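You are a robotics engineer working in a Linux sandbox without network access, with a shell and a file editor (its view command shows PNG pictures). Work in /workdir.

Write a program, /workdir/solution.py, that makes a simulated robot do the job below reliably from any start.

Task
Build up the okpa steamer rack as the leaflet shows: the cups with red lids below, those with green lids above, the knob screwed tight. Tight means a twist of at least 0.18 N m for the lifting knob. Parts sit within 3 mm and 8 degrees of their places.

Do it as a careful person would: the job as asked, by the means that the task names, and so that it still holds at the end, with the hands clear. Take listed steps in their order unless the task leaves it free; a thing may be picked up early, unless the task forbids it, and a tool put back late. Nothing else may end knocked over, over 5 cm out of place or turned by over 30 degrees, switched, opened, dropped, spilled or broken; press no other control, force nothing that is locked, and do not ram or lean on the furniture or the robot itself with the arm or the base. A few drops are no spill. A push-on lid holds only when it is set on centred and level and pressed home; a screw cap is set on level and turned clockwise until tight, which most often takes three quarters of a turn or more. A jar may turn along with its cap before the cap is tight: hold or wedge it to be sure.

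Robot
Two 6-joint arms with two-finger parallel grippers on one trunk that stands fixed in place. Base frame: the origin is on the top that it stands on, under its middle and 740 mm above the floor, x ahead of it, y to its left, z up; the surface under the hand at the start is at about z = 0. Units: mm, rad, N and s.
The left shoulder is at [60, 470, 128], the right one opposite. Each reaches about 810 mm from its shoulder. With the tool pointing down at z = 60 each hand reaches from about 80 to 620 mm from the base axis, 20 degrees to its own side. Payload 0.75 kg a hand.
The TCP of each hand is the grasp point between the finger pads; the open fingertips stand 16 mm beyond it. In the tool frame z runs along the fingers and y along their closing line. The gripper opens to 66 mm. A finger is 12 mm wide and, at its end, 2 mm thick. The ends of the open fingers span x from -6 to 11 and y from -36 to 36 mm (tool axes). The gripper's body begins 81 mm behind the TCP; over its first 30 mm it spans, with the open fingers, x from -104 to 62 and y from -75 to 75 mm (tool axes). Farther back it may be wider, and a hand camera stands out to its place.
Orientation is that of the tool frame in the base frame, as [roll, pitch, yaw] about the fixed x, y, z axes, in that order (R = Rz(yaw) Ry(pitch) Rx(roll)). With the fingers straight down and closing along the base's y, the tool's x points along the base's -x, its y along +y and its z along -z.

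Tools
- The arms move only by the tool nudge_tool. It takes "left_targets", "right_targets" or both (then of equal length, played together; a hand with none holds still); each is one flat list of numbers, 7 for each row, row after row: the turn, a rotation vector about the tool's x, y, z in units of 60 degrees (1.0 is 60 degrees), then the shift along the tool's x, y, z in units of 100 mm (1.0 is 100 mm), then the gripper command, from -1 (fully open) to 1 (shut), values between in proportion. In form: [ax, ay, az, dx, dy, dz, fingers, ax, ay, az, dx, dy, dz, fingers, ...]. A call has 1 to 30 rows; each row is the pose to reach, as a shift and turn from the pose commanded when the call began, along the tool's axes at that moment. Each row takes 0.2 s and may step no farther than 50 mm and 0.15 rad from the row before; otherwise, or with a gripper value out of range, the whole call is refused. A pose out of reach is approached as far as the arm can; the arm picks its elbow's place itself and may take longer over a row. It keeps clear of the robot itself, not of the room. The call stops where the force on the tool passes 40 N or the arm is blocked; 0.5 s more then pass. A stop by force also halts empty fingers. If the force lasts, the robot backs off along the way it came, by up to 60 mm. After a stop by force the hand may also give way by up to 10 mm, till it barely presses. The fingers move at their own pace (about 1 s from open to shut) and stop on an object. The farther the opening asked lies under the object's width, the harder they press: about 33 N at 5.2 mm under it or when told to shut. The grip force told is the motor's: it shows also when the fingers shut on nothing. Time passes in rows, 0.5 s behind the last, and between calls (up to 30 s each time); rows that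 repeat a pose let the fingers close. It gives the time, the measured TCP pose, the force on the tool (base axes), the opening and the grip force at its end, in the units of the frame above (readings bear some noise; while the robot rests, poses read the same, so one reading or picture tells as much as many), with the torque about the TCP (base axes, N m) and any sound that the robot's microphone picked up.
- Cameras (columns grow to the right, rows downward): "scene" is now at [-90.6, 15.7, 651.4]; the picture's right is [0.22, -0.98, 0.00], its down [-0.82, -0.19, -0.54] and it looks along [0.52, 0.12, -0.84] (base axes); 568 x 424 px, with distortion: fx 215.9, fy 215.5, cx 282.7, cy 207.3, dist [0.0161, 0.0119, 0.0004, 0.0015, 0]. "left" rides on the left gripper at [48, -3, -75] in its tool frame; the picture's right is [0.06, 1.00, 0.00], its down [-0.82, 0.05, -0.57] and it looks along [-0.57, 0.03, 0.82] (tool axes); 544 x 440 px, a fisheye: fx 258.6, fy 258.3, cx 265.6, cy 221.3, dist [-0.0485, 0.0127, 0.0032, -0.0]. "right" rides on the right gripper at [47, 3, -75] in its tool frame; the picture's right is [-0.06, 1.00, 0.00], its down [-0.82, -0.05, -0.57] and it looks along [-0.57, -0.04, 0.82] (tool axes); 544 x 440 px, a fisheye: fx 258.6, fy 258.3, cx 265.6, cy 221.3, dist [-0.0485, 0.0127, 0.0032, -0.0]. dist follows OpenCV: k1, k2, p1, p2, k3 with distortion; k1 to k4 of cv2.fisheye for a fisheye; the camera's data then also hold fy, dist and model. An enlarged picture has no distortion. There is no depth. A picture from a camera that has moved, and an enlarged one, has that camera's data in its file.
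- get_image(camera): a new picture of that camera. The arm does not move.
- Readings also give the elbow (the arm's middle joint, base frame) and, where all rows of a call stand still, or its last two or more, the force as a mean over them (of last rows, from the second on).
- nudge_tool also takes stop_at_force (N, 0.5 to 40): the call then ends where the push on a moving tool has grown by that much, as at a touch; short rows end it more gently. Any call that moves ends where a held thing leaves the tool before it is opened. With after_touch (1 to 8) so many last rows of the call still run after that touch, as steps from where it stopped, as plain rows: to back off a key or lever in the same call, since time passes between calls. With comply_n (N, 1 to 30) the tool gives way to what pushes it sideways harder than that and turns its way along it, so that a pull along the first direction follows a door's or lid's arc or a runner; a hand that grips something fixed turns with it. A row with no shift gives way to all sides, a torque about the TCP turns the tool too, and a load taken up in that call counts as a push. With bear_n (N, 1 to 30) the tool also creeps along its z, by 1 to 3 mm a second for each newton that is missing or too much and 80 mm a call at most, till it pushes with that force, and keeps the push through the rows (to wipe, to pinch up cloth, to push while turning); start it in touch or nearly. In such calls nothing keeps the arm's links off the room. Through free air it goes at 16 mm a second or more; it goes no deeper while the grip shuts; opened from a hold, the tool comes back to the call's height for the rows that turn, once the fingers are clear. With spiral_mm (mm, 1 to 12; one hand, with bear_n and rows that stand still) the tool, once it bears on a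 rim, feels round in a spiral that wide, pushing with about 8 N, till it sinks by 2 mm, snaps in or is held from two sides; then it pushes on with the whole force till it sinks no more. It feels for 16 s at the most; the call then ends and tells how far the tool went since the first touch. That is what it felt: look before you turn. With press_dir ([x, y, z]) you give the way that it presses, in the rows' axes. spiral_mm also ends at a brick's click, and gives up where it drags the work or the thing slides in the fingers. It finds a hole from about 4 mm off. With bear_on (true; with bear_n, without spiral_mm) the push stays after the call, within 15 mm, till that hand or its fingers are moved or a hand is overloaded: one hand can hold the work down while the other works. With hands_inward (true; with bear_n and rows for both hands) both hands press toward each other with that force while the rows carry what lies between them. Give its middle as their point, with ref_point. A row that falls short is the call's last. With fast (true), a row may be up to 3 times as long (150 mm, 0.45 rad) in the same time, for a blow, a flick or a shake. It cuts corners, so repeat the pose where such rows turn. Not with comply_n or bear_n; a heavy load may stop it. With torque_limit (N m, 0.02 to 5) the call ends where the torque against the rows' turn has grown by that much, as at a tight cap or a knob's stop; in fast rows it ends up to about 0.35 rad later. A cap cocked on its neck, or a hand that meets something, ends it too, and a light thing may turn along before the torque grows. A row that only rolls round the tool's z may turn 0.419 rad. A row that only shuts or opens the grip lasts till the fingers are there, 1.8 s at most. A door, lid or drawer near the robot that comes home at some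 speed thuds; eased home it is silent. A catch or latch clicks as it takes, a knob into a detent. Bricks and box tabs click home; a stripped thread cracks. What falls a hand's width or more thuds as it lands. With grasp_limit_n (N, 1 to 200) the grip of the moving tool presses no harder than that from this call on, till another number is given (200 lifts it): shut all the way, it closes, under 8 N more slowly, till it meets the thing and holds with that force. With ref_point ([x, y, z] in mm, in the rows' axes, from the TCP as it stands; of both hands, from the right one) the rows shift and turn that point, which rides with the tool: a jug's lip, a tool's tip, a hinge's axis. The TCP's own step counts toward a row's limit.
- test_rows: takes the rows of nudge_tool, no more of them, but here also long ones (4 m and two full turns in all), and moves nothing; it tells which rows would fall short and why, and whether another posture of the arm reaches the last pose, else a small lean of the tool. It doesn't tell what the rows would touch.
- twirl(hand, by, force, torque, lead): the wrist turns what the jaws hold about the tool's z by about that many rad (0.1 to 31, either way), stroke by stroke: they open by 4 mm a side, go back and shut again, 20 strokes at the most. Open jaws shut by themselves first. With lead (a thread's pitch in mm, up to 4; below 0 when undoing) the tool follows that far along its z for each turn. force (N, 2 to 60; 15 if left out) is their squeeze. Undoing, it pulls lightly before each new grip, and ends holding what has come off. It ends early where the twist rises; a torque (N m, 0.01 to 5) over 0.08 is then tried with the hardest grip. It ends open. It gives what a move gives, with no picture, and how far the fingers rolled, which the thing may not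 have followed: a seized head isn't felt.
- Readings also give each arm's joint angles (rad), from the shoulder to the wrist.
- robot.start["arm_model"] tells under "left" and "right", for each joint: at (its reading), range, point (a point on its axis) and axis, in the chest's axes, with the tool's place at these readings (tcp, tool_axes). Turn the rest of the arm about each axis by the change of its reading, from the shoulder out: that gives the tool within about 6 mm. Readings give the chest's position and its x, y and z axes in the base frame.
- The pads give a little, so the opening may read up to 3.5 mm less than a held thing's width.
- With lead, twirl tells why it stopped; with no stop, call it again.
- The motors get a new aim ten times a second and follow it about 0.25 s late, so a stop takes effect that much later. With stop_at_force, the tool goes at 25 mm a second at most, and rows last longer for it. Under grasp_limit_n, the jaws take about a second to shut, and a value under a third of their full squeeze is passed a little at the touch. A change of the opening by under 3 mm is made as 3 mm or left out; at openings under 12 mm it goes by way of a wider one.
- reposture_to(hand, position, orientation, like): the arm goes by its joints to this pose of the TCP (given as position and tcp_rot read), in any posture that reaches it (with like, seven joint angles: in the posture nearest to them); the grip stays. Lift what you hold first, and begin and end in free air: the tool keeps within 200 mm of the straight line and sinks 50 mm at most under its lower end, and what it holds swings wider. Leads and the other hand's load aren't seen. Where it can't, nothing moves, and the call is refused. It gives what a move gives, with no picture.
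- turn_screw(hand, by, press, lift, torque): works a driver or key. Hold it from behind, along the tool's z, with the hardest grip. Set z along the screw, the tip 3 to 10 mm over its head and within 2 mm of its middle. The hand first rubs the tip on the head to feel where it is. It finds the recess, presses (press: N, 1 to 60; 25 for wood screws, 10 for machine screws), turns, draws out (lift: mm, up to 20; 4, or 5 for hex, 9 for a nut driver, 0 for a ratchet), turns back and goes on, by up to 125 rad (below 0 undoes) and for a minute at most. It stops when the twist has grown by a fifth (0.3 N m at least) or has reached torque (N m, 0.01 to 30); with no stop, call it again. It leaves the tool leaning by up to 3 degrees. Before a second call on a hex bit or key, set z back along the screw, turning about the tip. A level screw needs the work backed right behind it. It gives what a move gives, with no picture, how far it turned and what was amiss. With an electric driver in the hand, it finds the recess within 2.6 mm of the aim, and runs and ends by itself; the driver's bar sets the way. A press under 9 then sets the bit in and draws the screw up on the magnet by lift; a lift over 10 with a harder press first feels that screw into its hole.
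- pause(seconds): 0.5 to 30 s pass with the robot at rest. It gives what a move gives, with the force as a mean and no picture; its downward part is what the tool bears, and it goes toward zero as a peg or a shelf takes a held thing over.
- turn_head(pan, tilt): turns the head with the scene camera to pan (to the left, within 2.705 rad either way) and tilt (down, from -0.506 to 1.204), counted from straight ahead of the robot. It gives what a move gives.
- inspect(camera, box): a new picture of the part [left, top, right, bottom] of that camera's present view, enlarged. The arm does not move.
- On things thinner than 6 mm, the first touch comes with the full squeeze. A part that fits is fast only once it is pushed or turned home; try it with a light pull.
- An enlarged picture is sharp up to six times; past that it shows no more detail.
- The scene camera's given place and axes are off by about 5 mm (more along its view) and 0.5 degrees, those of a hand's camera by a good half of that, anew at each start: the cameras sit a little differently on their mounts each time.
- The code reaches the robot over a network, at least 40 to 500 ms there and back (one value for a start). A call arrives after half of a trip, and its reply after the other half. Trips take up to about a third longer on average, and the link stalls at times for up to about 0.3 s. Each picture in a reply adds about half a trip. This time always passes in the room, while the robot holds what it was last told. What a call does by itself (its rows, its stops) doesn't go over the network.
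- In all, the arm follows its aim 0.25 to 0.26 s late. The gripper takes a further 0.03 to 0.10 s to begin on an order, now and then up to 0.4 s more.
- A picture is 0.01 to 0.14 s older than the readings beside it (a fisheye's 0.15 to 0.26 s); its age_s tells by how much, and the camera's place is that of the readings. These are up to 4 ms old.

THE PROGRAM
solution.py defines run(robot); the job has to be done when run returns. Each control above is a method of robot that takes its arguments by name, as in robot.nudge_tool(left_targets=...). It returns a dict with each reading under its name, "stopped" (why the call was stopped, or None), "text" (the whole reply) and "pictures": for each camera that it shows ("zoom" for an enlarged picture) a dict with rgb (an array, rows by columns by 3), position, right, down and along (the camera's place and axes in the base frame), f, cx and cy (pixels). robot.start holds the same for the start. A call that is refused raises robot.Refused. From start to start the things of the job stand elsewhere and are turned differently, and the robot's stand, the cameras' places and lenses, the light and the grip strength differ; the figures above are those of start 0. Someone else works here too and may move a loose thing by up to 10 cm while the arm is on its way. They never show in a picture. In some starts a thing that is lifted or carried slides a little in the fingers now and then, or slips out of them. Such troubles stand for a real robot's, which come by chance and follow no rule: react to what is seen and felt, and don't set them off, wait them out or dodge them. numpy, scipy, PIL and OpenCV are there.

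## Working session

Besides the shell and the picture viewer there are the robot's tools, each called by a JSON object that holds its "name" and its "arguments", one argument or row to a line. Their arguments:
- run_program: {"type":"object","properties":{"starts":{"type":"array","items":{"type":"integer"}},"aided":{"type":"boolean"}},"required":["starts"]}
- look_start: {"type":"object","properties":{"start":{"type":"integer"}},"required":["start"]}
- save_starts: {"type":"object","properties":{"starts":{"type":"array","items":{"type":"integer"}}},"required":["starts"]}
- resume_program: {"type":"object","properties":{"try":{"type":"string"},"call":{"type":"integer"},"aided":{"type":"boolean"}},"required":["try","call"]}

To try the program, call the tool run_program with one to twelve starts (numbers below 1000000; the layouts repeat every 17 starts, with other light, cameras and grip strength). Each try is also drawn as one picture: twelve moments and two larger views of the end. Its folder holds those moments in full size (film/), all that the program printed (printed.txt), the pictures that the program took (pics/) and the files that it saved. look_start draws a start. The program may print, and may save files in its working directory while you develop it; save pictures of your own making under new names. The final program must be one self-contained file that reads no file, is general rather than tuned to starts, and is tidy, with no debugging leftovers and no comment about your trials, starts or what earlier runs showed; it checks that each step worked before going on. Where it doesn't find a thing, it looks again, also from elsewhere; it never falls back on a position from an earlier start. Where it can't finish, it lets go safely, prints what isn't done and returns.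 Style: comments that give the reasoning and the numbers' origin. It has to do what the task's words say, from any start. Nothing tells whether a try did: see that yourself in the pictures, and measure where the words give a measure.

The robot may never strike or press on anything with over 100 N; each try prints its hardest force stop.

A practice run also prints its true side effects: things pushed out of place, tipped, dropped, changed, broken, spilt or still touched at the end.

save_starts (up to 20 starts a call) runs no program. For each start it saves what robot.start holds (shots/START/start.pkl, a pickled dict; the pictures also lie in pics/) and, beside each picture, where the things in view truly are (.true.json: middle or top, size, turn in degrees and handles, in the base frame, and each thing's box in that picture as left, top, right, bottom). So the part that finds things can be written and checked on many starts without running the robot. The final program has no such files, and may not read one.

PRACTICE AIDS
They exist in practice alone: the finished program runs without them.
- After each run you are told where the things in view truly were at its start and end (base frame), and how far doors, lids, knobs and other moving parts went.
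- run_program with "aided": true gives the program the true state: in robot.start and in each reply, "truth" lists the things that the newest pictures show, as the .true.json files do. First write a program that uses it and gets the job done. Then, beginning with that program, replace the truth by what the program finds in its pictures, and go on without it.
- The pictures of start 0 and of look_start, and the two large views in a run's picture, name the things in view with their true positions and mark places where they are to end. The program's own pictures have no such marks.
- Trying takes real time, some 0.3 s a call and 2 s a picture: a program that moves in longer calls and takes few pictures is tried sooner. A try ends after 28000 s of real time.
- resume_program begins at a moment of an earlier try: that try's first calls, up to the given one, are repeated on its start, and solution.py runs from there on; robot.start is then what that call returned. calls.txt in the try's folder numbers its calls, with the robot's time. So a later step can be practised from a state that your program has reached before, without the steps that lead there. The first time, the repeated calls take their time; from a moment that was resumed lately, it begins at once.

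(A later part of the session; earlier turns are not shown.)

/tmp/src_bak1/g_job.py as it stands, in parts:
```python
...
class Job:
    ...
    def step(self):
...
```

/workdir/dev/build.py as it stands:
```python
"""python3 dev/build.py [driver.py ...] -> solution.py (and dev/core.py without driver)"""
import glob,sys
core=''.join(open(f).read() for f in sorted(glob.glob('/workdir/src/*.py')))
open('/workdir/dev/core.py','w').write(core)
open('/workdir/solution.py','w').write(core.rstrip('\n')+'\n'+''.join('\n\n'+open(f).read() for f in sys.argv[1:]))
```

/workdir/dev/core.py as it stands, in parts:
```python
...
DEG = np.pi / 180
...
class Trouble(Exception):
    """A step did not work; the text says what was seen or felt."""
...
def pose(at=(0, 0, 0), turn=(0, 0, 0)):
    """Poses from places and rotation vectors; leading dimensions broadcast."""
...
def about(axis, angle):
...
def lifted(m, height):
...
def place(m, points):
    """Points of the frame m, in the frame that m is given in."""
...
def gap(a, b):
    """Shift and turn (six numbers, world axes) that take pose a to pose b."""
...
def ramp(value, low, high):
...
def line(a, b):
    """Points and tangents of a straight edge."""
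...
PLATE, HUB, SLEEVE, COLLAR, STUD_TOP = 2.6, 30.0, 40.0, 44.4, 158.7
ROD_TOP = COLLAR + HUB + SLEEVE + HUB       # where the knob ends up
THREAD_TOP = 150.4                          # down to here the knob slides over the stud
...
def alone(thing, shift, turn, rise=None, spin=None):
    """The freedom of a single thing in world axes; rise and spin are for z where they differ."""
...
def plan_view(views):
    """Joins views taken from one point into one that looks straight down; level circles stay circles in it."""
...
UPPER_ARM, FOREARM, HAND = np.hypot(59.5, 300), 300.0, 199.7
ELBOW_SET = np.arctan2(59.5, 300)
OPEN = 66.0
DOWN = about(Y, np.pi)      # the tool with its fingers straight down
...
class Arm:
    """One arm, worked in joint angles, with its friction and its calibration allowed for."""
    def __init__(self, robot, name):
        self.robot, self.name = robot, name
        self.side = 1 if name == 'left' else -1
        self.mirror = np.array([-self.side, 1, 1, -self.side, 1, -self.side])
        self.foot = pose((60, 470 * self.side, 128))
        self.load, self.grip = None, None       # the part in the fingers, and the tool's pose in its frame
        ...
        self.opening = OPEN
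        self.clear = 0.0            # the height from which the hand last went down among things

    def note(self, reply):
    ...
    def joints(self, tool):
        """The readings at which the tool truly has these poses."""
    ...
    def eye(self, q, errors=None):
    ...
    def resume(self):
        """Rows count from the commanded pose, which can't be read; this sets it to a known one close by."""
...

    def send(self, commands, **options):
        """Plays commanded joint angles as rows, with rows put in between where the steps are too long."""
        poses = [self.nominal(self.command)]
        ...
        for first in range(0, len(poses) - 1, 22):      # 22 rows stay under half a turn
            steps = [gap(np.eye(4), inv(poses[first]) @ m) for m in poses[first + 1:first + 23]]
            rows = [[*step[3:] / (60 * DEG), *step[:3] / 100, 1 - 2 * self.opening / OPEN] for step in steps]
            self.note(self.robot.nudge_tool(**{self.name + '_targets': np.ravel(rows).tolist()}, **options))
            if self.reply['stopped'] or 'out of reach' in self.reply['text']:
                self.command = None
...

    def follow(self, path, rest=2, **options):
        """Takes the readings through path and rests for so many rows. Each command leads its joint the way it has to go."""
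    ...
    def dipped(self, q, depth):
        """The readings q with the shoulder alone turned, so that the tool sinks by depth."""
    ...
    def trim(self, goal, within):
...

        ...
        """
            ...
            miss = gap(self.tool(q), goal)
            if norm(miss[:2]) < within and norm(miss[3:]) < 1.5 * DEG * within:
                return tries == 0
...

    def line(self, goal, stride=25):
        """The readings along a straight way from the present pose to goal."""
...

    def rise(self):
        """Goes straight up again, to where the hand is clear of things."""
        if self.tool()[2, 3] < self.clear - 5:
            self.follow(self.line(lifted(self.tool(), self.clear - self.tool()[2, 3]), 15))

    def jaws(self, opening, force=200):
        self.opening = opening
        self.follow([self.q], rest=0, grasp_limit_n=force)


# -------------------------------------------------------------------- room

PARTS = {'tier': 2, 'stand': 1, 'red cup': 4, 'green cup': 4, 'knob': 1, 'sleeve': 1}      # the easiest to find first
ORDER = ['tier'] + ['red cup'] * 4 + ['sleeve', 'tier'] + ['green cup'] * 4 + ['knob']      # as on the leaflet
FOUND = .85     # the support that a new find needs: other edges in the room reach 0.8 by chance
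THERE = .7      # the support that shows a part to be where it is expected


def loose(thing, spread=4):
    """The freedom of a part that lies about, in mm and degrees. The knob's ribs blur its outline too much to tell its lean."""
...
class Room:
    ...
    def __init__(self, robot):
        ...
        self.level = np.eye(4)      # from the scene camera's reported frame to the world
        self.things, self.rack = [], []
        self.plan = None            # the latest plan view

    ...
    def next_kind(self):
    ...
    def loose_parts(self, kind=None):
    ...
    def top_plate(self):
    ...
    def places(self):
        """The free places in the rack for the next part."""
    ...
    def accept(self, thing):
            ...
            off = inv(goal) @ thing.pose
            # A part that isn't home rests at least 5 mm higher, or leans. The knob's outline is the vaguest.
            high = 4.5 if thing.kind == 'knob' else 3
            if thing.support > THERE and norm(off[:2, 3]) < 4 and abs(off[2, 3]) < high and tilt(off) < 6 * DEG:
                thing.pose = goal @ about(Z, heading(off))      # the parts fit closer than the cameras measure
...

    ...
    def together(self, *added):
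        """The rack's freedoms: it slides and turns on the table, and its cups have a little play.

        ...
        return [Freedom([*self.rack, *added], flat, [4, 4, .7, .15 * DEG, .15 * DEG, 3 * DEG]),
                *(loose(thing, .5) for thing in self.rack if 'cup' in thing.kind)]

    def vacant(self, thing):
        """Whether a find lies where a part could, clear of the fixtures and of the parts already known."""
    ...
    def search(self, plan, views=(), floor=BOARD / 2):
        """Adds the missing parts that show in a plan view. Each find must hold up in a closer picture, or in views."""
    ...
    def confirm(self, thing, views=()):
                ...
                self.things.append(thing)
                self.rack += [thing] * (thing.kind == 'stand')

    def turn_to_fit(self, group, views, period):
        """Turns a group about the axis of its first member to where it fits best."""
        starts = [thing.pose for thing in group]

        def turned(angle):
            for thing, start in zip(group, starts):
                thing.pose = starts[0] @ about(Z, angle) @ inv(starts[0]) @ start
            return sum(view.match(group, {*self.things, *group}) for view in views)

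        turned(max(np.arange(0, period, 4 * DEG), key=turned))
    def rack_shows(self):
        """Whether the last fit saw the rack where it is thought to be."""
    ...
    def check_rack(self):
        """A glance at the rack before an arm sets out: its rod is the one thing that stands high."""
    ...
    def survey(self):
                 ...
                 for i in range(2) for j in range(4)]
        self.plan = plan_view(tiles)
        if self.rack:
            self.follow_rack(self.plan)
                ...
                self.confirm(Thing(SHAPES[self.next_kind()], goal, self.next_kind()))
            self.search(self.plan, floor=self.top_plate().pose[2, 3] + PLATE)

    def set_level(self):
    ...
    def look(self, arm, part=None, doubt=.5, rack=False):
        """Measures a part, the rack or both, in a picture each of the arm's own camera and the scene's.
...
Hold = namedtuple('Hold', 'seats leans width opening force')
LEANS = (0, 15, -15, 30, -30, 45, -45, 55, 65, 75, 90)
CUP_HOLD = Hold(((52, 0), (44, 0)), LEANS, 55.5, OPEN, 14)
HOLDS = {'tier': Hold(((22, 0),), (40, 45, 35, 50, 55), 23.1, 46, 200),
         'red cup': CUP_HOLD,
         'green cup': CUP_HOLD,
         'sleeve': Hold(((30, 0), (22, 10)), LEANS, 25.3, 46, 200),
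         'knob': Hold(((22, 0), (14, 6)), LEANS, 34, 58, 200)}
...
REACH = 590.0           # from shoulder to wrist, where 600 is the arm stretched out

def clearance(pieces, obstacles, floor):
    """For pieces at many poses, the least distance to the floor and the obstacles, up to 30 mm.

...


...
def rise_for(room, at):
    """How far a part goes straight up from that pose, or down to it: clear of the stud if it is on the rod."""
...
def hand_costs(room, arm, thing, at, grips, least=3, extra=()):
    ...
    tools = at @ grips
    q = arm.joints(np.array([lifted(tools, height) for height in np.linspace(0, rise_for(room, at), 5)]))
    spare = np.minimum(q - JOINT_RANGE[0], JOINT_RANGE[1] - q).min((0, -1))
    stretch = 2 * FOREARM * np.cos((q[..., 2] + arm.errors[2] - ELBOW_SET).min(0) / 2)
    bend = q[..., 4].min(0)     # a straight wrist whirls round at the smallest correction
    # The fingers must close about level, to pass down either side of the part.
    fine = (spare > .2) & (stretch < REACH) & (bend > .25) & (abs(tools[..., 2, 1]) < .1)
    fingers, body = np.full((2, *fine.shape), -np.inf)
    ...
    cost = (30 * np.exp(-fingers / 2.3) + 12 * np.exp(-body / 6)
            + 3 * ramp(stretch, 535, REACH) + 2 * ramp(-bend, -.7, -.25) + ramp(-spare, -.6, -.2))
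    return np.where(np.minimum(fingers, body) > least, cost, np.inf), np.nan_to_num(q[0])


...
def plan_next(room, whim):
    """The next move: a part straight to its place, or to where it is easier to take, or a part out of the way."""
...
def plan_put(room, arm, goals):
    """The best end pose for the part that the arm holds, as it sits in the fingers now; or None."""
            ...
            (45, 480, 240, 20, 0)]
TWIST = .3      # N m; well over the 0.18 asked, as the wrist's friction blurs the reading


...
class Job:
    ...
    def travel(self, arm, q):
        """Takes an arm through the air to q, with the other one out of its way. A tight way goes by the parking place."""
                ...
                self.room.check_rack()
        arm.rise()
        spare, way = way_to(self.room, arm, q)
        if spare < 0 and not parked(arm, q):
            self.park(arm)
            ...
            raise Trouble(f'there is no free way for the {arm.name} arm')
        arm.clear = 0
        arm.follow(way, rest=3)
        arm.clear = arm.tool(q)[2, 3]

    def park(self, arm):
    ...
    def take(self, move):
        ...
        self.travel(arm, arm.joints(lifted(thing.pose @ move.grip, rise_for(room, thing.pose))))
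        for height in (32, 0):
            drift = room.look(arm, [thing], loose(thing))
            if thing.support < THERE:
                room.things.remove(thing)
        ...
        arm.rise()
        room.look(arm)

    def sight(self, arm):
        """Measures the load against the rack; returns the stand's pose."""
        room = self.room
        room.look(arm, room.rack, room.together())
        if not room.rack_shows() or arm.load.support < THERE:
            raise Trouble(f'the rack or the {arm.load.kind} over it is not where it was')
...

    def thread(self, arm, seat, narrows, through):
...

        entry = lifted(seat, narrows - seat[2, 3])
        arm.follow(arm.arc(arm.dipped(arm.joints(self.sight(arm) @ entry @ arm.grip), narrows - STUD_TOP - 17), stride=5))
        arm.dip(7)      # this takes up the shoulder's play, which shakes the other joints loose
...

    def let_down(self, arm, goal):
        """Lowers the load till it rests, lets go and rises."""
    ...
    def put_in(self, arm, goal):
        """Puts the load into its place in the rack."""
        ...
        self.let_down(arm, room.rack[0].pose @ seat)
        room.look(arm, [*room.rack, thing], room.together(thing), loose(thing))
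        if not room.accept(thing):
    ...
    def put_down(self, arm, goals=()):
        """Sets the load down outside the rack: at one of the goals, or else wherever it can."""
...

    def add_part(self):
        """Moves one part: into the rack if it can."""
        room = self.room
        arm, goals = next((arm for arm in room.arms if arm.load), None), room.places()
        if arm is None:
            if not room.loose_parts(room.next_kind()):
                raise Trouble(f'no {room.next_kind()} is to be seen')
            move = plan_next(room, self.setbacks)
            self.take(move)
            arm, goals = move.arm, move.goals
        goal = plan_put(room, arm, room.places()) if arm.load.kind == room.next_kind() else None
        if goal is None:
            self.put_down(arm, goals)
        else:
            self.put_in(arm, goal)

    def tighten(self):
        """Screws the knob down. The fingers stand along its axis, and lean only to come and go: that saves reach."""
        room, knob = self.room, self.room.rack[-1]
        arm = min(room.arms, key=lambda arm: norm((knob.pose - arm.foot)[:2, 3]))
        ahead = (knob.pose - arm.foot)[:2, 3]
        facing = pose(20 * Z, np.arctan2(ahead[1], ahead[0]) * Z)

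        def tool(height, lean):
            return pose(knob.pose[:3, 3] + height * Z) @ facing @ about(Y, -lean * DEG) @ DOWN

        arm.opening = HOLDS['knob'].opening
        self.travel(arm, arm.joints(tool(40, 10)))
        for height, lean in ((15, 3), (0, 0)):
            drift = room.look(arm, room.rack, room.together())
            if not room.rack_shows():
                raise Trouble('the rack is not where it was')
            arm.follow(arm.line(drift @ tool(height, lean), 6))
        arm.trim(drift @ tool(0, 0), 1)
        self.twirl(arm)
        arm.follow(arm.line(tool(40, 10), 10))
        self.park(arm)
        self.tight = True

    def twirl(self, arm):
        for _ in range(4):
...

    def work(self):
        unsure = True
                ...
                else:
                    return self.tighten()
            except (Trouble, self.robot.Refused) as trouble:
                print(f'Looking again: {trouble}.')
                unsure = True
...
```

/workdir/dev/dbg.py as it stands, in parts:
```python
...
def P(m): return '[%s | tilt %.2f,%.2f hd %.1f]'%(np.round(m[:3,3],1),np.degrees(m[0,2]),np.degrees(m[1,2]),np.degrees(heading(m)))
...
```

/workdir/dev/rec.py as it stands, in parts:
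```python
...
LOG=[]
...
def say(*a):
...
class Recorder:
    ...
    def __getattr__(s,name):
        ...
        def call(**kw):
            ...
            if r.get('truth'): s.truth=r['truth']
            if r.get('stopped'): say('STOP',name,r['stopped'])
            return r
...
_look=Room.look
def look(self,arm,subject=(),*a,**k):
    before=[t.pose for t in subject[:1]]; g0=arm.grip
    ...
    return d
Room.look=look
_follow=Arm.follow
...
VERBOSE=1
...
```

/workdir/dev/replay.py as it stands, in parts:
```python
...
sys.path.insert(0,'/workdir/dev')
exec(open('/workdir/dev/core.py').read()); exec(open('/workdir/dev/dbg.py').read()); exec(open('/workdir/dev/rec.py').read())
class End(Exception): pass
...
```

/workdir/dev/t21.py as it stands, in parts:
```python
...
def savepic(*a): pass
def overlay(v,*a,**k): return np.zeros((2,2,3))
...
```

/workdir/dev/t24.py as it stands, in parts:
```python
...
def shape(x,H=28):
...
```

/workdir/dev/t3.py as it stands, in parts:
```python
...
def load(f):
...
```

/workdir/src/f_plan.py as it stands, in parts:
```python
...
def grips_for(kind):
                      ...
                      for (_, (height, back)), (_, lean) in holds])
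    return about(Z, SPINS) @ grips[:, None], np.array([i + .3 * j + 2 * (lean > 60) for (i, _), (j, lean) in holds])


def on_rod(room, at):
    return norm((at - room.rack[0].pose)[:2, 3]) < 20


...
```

View /tmp/m.jpg

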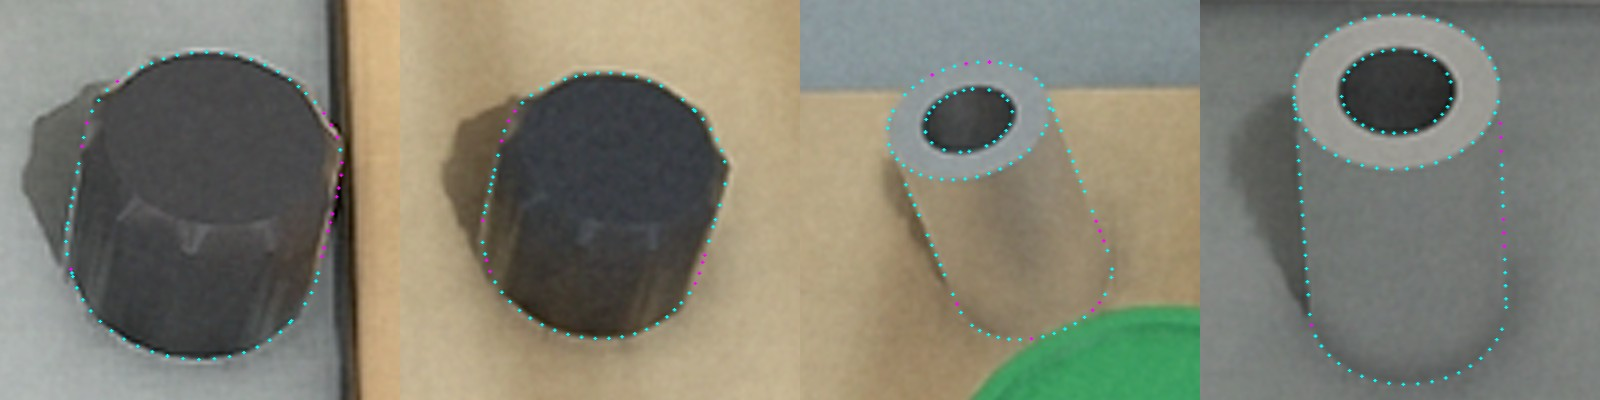

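```bash
cd /workdir && python3 - <<'E'
def rep(a,b,n=1):
    global s
    assert s.count(a)==n,(a,s.count(a))
    s=s.replace(a,b)
# ---- arm
p='/workdir/src/d_arm.py'; s=open(p).read()
rep("        self.clear = 0.0            # the height from which the hand last went down among things\n","        self.hover = None           # the pose from which the tool last went down among things\n")
a=s.index("    def rise(self)"); b=s.index("    def jaws(")
s=s[:a]+'''    def rise(self):
        """Goes straight up again, to where the hand is clear of things."""
        if self.hover is not None and self.tool()[2, 3] < self.hover[2, 3] - 5:
            self.follow(self.line(pose((self.tool() - self.hover)[:3, 3] * (1, 1, 0)) @ self.hover, 15))

    def roll(self, angle, stride=.4, **options):
        """Turns the last joint alone, by stride in each row. Tells whether a torque_limit stopped it."""
        if self.command is None:
            self.resume()
        turns = np.linspace(0, angle, int(abs(angle) / stride) + 2)[1:]
        self.play([np.r_[0, 0, 0, turn * Z] for turn in turns], **options)
        stopped = self.reply['stopped']
        self.command = None if stopped else self.command + np.eye(6)[5] * angle
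        if stopped and 'torque' not in stopped:
            raise Trouble(f'the {self.name} wrist stopped short: {stopped}')
        return bool(stopped)

'''+s[b:]
rep('''    def send(self, commands, **options):
''','''    def play(self, steps, **options):
        """One call of nudge_tool; the steps are as gap gives them."""
        rows = [[*step[3:] / (60 * DEG), *step[:3] / 100, 1 - 2 * self.opening / OPEN] for step in steps]
        self.note(self.robot.nudge_tool(**{self.name + '_targets': np.ravel(rows).tolist()}, **options))

    def send(self, commands, **options):
''')
rep('''            steps = [gap(np.eye(4), inv(poses[first]) @ m) for m in poses[first + 1:first + 23]]
            rows = [[*step[3:] / (60 * DEG), *step[:3] / 100, 1 - 2 * self.opening / OPEN] for step in steps]
            self.note(self.robot.nudge_tool(**{self.name + '_targets': np.ravel(rows).tolist()}, **options))
''','''            self.play([gap(np.eye(4), inv(poses[first]) @ m) for m in poses[first + 1:first + 23]], **options)
''')
rep("norm(miss[3:]) < 1.5 * DEG * within","norm(miss[3:]) < (1 + within) * DEG")
open(p,'w').write(s)
# ---- room
p='/workdir/src/e_room.py'; s=open(p).read()
rep('''                *(loose(thing, .5) for thing in self.rack if 'cup' in thing.kind)]
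''','''                *(loose(thing, .5) for thing in self.rack if 'cup' in thing.kind),
                *(alone(thing, .5, .2 * DEG, rise=2) for thing in self.rack if thing.kind == 'knob')]
''')
rep("it slides and turns on the table, and its cups have a little play.","it slides and turns on the table, its cups have a little play, its knob sinks.")
rep('''            # A part that isn't home rests at least 5 mm higher, or leans. The knob's outline is the vaguest.
            high = 4.5 if thing.kind == 'knob' else 3
''','''            # A part that isn't home rests at least 5 mm higher, or leans.
''')
rep("abs(off[2, 3]) < high","abs(off[2, 3]) < 3")
rep('''                self.rack += [thing] * (thing.kind == 'stand')
''','''                self.rack += [thing] * (thing.kind == 'stand')
            elif thing.support > THERE and thing.shown > .3:
                self.doubtful.append(thing)

    def settle_for(self, kind):
        """For want of a clear find, counts the best doubtful one; the hand will look at it closely before it grips."""
        finds = [thing for thing in self.doubtful if thing.kind == kind and self.vacant(thing)]
        if not finds:
            raise Trouble(f'no {kind} is to be seen')
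        self.things.append(max(finds, key=lambda thing: thing.support))
''')
rep("        self.things, self.rack = [], []\n","        self.things, self.rack, self.doubtful = [], [], []\n")
rep("        self.plan = plan_view(tiles)\n","        self.plan, self.doubtful = plan_view(tiles), []\n")
rep('''            self.search(self.plan, floor=self.top_plate().pose[2, 3] + PLATE)
''','''            self.search(self.plan, floor=self.top_plate().pose[2, 3] + PLATE)
''')
open(p,'w').write(s)
# ---- plan
p='/workdir/src/f_plan.py'; s=open(p).read()
rep("CUP_HOLD = Hold(((52, 0), (44, 0)), LEANS, 55.5, OPEN, 14)","CUP_HOLD = Hold(((46, 0), (52, 0)), LEANS, 55.5, OPEN, 18)")
rep('''    q = arm.joints(np.array([lifted(tools, height) for height in np.linspace(0, rise_for(room, at), 5)]))
''','''    lowest = 8 * ('cup' in thing.kind and at[2, 3] > 15)    # in the rack, the fingertips may come down on the plate
    q = arm.joints(np.array([lifted(tools, height) for height in np.linspace(lowest, rise_for(room, at), 5)]))
''')
open(p,'w').write(s)
# ---- job
p='/workdir/src/g_job.py'; s=open(p).read()
rep('''TWIST = .3      # N m; well over the 0.18 asked, as the wrist's friction blurs the reading
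''','''PITCH = 1.0     # of the stud's thread
STROKE = 4.8    # leaves the wrist, which turns 6.1 in all, room for the last twist
SNUG = .12      # the twist that shows the knob to be down; it runs down its thread with less than 0.1
TWIST = .35     # well over the 0.18 asked, as friction blurs the reading; and under the 0.5 that the rack stands unheld
''')
rep('''        arm.clear = 0
        arm.follow(way, rest=3)
        arm.clear = arm.tool(q)[2, 3]
''','''        arm.hover = None
        arm.follow(way, rest=3)
        arm.hover = arm.tool(q)
''')
rep('''        for height in (32, 0):
            drift = room.look(arm, [thing], loose(thing))
''','''        for height, doubt in ((32, 3), (0, .7)):
            drift = room.look(arm, thing, doubt)
''')
rep('''        arm.rise()
        room.look(arm)
''','''        arm.rise()
        room.look(arm, thing, 2)
''')
rep("        room.look(arm, room.rack, room.together())\n        if not room.rack_shows() or arm.load.support < THERE:","        room.look(arm, arm.load, rack=True)\n        if not room.rack_shows() or arm.load.support < .55:     # the fingers shade it")
rep("narrows - STUD_TOP - 17","narrows - STUD_TOP - 21")
rep("room.look(arm, [*room.rack, thing], room.together(thing), loose(thing))","room.look(arm, thing, 1, rack=True)")
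rep("        room.look(arm)\n        self.let_down(arm, goal)\n        room.look(arm, [thing], loose(thing))\n","        room.look(arm, thing)\n        self.let_down(arm, goal)\n        room.look(arm, thing, 2)\n")
a=s.index("    def add_part(self)"); b=s.index("    def work(self)")
s=s[:a]+'''    def add_part(self):
        """Moves one part: into the rack if it can."""
        room = self.room
        arm, goals = next((arm for arm in room.arms if arm.load), None), room.places()
        if arm is None:
            if not room.loose_parts(room.next_kind()):
                room.settle_for(room.next_kind())
            move = plan_next(room, self.setbacks)
            self.take(move)
            arm, goals = move.arm, move.goals
        elif self.setbacks % 2 == 0:        # a second failure with this grip: the part is better taken anew
            return self.put_down(arm)
        goal = plan_put(room, arm, room.places()) if arm.load.kind == room.next_kind() else None
        if goal is None:
            self.put_down(arm, goals)
        else:
            self.put_in(arm, goal)

    def straddle(self, arm):
        """Sets the open fingers round the knob, along its axis. They lean only as far as the reach demands."""
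        room = self.room

        def tool(height, lean):
            at = place(room.rack[-1].pose, (ROD_TOP + 24 + height - room.rack[-1].seat[2, 3]) * Z)[0]
            x, y, _ = at - arm.foot[:3, 3]
            return pose(at, np.arctan2(y, x) * Z) @ about(Y, -lean * DEG) @ DOWN

        leans = [lean for lean in range(0, 12, 2) if stretch(arm, arm.joints(tool(0, lean))) < REACH]
        if not leans:
            raise Trouble('the knob is too far off to be turned')
        arm.opening = HOLDS['knob'].opening
        self.travel(arm, arm.joints(tool(45, leans[0] + 10)))
        for height in (18, 0):
            drift = room.look(arm, rack=True)
            if not room.rack_shows():
                raise Trouble('the rack is not where it was')
            goal = drift @ tool(height, leans[0] + height / 4.5)
            arm.follow(arm.line(goal, 6))
        arm.trim(goal, 1)

    def stroke(self, arm, angle):
        """Grips the knob anew and turns it, clockwise if angle is positive. Tells whether it met resistance."""
        knob = self.room.rack[-1]
        arm.jaws(48)
        arm.roll(-angle / 2 - arm.q[5])
        arm.jaws(0, 15 if angle > 0 else 200)
        before = arm.q[5]
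        resists = arm.roll(angle, .2, torque_limit=SNUG if angle > 0 else 2 * TWIST)
        knob.seat[2, 3] = np.clip(knob.seat[2, 3] - PITCH * (arm.q[5] - before) / (2 * np.pi), ROD_TOP, THREAD_TOP)
        return resists

    def knob_is_down(self, arm):
        room, knob = self.room, self.room.rack[-1]
        room.look(arm, rack=True)
        knob.seat[2, 3] = (inv(room.rack[0].pose) @ knob.pose)[2, 3]
        return room.rack_shows() and knob.seat[2, 3] < ROD_TOP + 1.5

    def tighten(self):
        """Runs the knob down its six turns, sees that it bears on the hub, and only then twists it hard."""
        room = self.room
        arm = min(room.arms, key=lambda arm: norm((room.rack[0].pose - arm.foot)[:2, 3]))
        self.straddle(arm)
        if not any(self.stroke(arm, STROKE) and self.knob_is_down(arm) for _ in range(12)):
            for _ in range(int((THREAD_TOP - room.rack[-1].seat[2, 3]) / PITCH * 2 * np.pi / STROKE) + 1):
                self.stroke(arm, -STROKE)       # it may have started askew; undone, it settles on the stud anew
            raise Trouble('the knob does not run down')
        arm.jaws(0)
        twisted = arm.roll(.5, .03, torque_limit=TWIST - .03 * min(self.setbacks, 4))
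        arm.jaws(48)
        arm.roll(-arm.q[5])
        if not twisted:
            raise Trouble('the knob, the rack or the grip gave way before the twist was reached')
        self.tight = True
        self.park(arm)
        room.check_rack()

'''+s[b:]
rep('''                else:
                    return self.tighten()
''','''                elif not self.tight:
                    self.tighten()
                else:
                    return
''')
open(p,'w').write(s)
p='/workdir/src/f_plan.py'; s=open(p).read()
rep('''    stretch = 2 * FOREARM * np.cos((q[..., 2] + arm.errors[2] - ELBOW_SET).min(0) / 2)
''','''    far = stretch(arm, q).max(0)
''')
rep("(stretch < REACH)","(far < REACH)"); rep("ramp(stretch, 535, REACH)","ramp(far, 535, REACH)")
rep('''def clearance(''','''def stretch(arm, q):
    return 2 * FOREARM * np.cos((q[..., 2] + arm.errors[2] - ELBOW_SET) / 2)


def clearance(''')
open(p,'w').write(s)
# ---- dev logging
p='/workdir/dev/rec.py'; s=open(p).read()
a=s.index("def look(self,arm"); b=s.index("Room.look=look")
s=s[:a]+'''def look(self,arm,part=None,*a,**k):
    r0=self.rack[0].pose; p0=part.pose if part else None; g0=arm.grip
    d=_look(self,arm,part,*a,**k)
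    ims=[overlay(v,self.rack*k.get('rack',0)+([part] if part else []),LAST['others'],1) for v in LAST['views']]
    H=max(i.shape[0] for i in ims); savepic('look_%03d.jpg'%len(LOG),np.hstack([np.pad(i,((0,H-i.shape[0]),(0,0),(0,0))) for i in ims]))
    if VERBOSE:
        g=gap(arm.tool(),inv(d)@arm.tool()); o='look %s drift %s %s'%(arm.name[0],g[:3].round(1),(g[3:]/DEG).round(1))
        if k.get('rack'): g=gap(r0,self.rack[0].pose); o+=' | stand %.2f by %s %s'%(sum(t.support*t.shown for t in self.rack)/sum(t.shown for t in self.rack),g[:3].round(1),(g[3:]/DEG).round(1))
        if part and part is arm.load: g=gap(np.eye(4),inv(arm.grip)@g0); o+=' | load %.2f by %s %s'%(arm.load.support,g[:3].round(1),(g[3:]/DEG).round(1))
        elif part: g=gap(p0,part.pose); o+=' | %s %.2f by %s %s'%(part.kind,part.support,g[:3].round(1),(g[3:]/DEG).round(1))
        elif self.rack[-1].kind=='knob': o+=' | knob %.2f %s'%(self.rack[-1].support,P(inv(self.rack[0].pose)@self.rack[-1].pose))
        say(o)
    return d
'''+s[b:]
s+='''_trim=Arm.trim
def trim(self,goal,within):
    n=len(LOG); f=lambda:(lambda g:'%s %s'%(g[:2].round(1),(g[3:]/DEG).round(1)))(gap(self.tool(self.dipped(self.q,(self.tool()-goal)[2,3])),goal))
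    a=f(); r=_trim(self,goal,within)
    if VERBOSE and len(LOG)>n: say('trim',len(LOG)-n,a,'->',f())
    return r
Arm.trim=trim
_roll=Arm.roll
def roll(self,angle,*a,**k):
    q=self.q; r=_roll(self,angle,*a,**k)
    if k: say('roll %.1f went %.2f'%(angle,self.q[5]-q[5]),k,r,P(self.tool()),self.width,self.reply[self.name+'_ft_force'],[(x['centre'],x['yaw']) for x in self.reply.get('truth') or [] if 'knob' in x['name'] or 'stand' in x['name']])
    return r
Arm.roll=roll
'''
rep("        if r.get('stopped'): say","        if r.get('sound'): say('SOUND',r['sound'])\n            if r.get('stopped') and 'torque grew' not in r['stopped']: say")
open(p,'w').write(s)
E
grep -n "SOUND" -B3 -A3 dev/rec.py | head -12; python3 dev/build.py; cat dev/t13.py | head -40; python3 -m pyflakes dev/core.py 2>&1 | head
```

```text
15-            r=f(**kw); small=dict(r); small['pictures']={k:{a:b for a,b in p.items() if a!='rgb'} for k,p in r.get('pictures',{}).items()}
16-            LOG.append((name,kw,small))
17-            if r.get('truth'): s.truth=r['truth']
18:            if r.get('sound'): say('SOUND',r['sound'])
19-            if r.get('stopped') and 'torque grew' not in r['stopped']: say('STOP',name,r['stopped'])
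20-            return r
21-        return call
# offline planner test on true layouts
from core import *
exec(open('/workdir/dev/dbg.py').read())
from lay import layout
import pickle,time,sys
KEY={'stand':'stand','tier':'tier','red cup':'red okpa','green cup':'green okpa','sleeve':'sleeve','knob':'knob'}
def fake(s):
    class R: start=pickle.load(open(f'shots/{s}/start.pkl','rb'))
    job=Job(R); room=job.room
    for l in layout(s):
        for k,v in KEY.items():
            if v in l['name']:
                sh=SHAPES[k]; m=pose(l['centre'])@about(Z,l['yaw']*DEG)@about(Y,l['tilt']*DEG)@pose(-sh.height/2*Z)
                m=lifted(m,l['foot_top_z'][0]-place(m,sh.skin)[:,2].min())
                t=Thing(sh,m,k); room.things.append(t)
                if k=='stand': room.rack.append(t)
    for a in room.arms: a.q=a.posture(*PARK)
    room.plan=plan_view([View(room.scene,camera_pose(room.scene))])
    return job
def w(room,arm,q,t):
    sp=way_to(room,arm,q)[0]
    if sp>=0: return ''
    a=way_to(room,arm,arm.posture(*PARK))[0]; arm.q=arm.posture(*PARK); return t+'%.0f,%.0f,%.0f'%(sp,a,way_to(room,arm,q)[0])
if __name__=='__main__':
  for s in map(int,sys.argv[1:]):
    job=fake(s); room=job.room; o=[]; t0=time.time()
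    while room.next_kind() and len(o)<20:
        try: mv=plan_next(room,0)
        except Trouble as e:
            thing=room.loose_parts(room.next_kind())[0]; o.append('%s:NONE%s'%(thing.kind[0],thing.middle[:2].round())); thing.pose=room.places()[0]; room.rack.append(thing); continue
        arm,grip,thing=mv.arm,mv.grip,mv.thing; kind=thing.kind; note=''; thing.pose=mv.start
        for a in room.arms:
            if a is not arm:
                note+=w(room,a,a.posture(*PARK),'!park')
                a.q=a.posture(*PARK)
        arm.opening=HOLDS[kind].opening; q=arm.joints(lifted(thing.pose@grip,LIFT))
        note+=w(room,arm,q,'!to')
        arm.q=q; arm.load,arm.grip=thing,grip; goal=plan_put(room,arm,room.places()) if kind==room.next_kind() else None
        inrack=goal is not None
        if not inrack: goal=plan_put(room,arm,mv.goals); note+='>(%d,%d%s)'%(*goal[:2,3],'' if tilt(goal)<.1 else 'L')
python3.13: No module named pyflakes
```

```bash
cd /workdir && python3 - <<'E'
def rep(a,b,n=1):
    global s
    assert s.count(a)==n,(a,s.count(a))
    s=s.replace(a,b)
p='/workdir/src/f_plan.py'; s=open(p).read()
rep("Hold(((46, 0), (52, 0))","Hold(((47, 0), (52, 0))")
rep("    lowest = 8 * ('cup' in thing.kind and at[2, 3] > 15)    # in the rack, the fingertips may come down on the plate\n","    lowest = 6 * (20 < off_rod(room, at) < 65)      # by a cup's hole, the fingertips may come down on the plate\n")
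rep('''def on_rod(room, at):
    return norm((at - room.rack[0].pose)[:2, 3]) < 20
''','''def off_rod(room, at):
    return norm((at - room.rack[0].pose)[:2, 3])


def on_rod(room, at):
    return off_rod(room, at) < 20
''')
rep("np.array([i + .3 * j","np.array([2 * i + .3 * j")
open(p,'w').write(s)
E
python3 dev/build.py; tail -8 dev/t13.py; cd /workdir; (PYTHONPATH=$PYTHONPATH:dev timeout 500 python3 dev/t13.py 7 14 8 >/tmp/a.txt 2>&1 &); PYTHONPATH=$PYTHONPATH:dev timeout 500 python3 dev/t13.py 16 9 10; sleep 10; cat /tmp/a.txt
```

```text
        inrack=goal is not None
        if not inrack: goal=plan_put(room,arm,mv.goals); note+='>(%d,%d%s)'%(*goal[:2,3],'' if tilt(goal)<.1 else 'L')
        q=arm.joints(lifted(goal,rise_for(room,goal))@grip)
        note+=w(room,arm,q,'!put')
        arm.q=q; arm.load=None; thing.pose=goal
        if inrack: room.rack.append(thing)
        o.append('%s:%s%.0f/%.0f%s'%(kind[0],arm.name[0],np.degrees(np.arctan2(np.cross(grip[:3,2],grip[:3,1])[2]*-1*-1,-grip[2,2])),mv.cost,note))
    print(s,' '.join(o),'%.0fs'%(time.time()-t0),flush=True)
16 t:r45/4 r:r45/3 r:l30/4 r:l30/4 r:l-15/1>(142,194) r:r55/5 s:l30/2 t:l45/3 g:r15/3 g:l15/3 g:l45/3 g:r-30/4 k:r55/9 45s
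9 r:r55/3>(147,52) t:r45/2 r:l15/3 r:l30/3 r:r45/3 r:l30/4 s:r30/2 t:l45/3 g:l0/2 g:r45/3 g:l-15/4 g:r45/5 k:r45/4 49s
10 t:l45/4 r:r45/3 r:l45/3 r:r-15/4 r:l-30/5 s:l30/3 t:r45/3 g:r0/2 g:l15/3 g:l45/3 g:r0/4 k:l30/6 36s
7 r:r-30/2>(147,37) t:l45/4 r:l45/3 r:l45/3 r:l45/4 r:r30/4 s:l30/2 t:r45/3 g:l15/3 g:r45/3 g:r15/3 g:l-45/5 k:r45/4 46s
14 t:l45/4 r:r45/3 r:r45/3 r:l45/3 r:l-30/4 s:l75/17 t:r45/3 g:l15/3 g:r15/3 g:r0/3 g:l45/4 k:r45/5 42s
8 t:l45/2 r:r45/3 r:l-15/3 r:l-15/4 r:r45/6 s:l15/2 g:l30/2>(133,52) t:r45/5 g:l0/2 g:l-15/4 g:r45/4 g:r55/7 k:r45/7 42s
```

```bash
cd /workdir && ls && wc -l src/*.py && cat dev/build.py && cat dev/x8.py
```

```text
dev
mont.py
pics
runs
shots
solution.py
src
start0
   86 src/a_geometry.py
  205 src/b_shapes.py
  309 src/c_vision.py
  247 src/d_arm.py
  243 src/e_room.py
  207 src/f_plan.py
  301 src/g_job.py
 1598 total
"""python3 dev/build.py [driver.py ...] -> solution.py (and dev/core.py without driver)"""
import glob,sys
core=''.join(open(f).read() for f in sorted(glob.glob('/workdir/src/*.py')))
open('/workdir/dev/core.py','w').write(core)
open('/workdir/solution.py','w').write(core.rstrip('\n')+'\n'+''.join('\n\n'+open(f).read() for f in sys.argv[1:]))
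# full run with logging
_add=Job.add_part
def add_part(self):
    checkpoint(self); _add(self)
Job.add_part=add_part
_tighten=Job.tighten
def tighten(self):
    checkpoint(self); _tighten(self)
Job.tighten=tighten
_take=Job.take
def take(self,mv):
    say('TAKE',mv.thing.kind,mv.arm.name,'cost %.1f'%mv.cost,'at',P(mv.start),'lean %.0f'%np.degrees(np.arctan2(np.cross(mv.grip[:3,2],mv.grip[:3,1])[2],-mv.grip[2,2])),'t %.0f'%mv.arm.reply['time_s'],'real %.0f cpu %.0f'%(time.time()-T0,time.process_time()))
    _take(self,mv); say('width',mv.arm.width)
Job.take=take
_over=Job.look_over
def look_over(self):
    checkpoint(self,'o'); _over(self); r=self.room
    say('SEEN missing',r.missing(),'sightings',[len(a.sightings) for a in r.arms],' '.join('%s(%d,%d,%d%s)'%(t.kind[0],*t.middle,'' if tilt(t.pose)<.1 else ' t%d'%np.degrees(tilt(t.pose))) for t in r.things if t not in r.rack[1:]))
    savepic('plan_%03d.jpg'%len(LOG),overlay(r.plan,r.things,(),1))
Job.look_over=look_over
_print=print
def print(*a):
    SAY.append('[%d] PRINT '%len(LOG)+' '.join(map(str,a))); _print('[%d]'%len(LOG),*a)
T0=time.time()
_run=run; _Job=Job
def truth(rec,*keys): return [(x['name'][:9],x['centre'],x['yaw'],x['tilt']) for x in rec.truth or [] if any(k in x['name'] for k in keys)]
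def twirl_log(rec):
    for i,(n,k,r) in enumerate(LOG):
        if n=='twirl': print(i+1,k,[l for l in r['text'].split('\n') if not l.startswith(('left_','right_','chest','head'))],r['stopped'],[(x['name'][:9],x['centre'],x['yaw']) for x in r.get('truth') or [] if 'knob' in x['name'] or 'stand' in x['name']])
def run(robot):
    global Job
    rec=Recorder(robot)
    job=restore(RESUME,rec) if 'RESUME' in globals() else _Job(rec); JOB.append(job)
    try:
        Job=lambda robot: job
        _cls=_Job
        _run(rec)
    finally:
        twirl_log(rec); print('real %.0f cpu %.0f'%(time.time()-T0,time.process_time())); finish()
```

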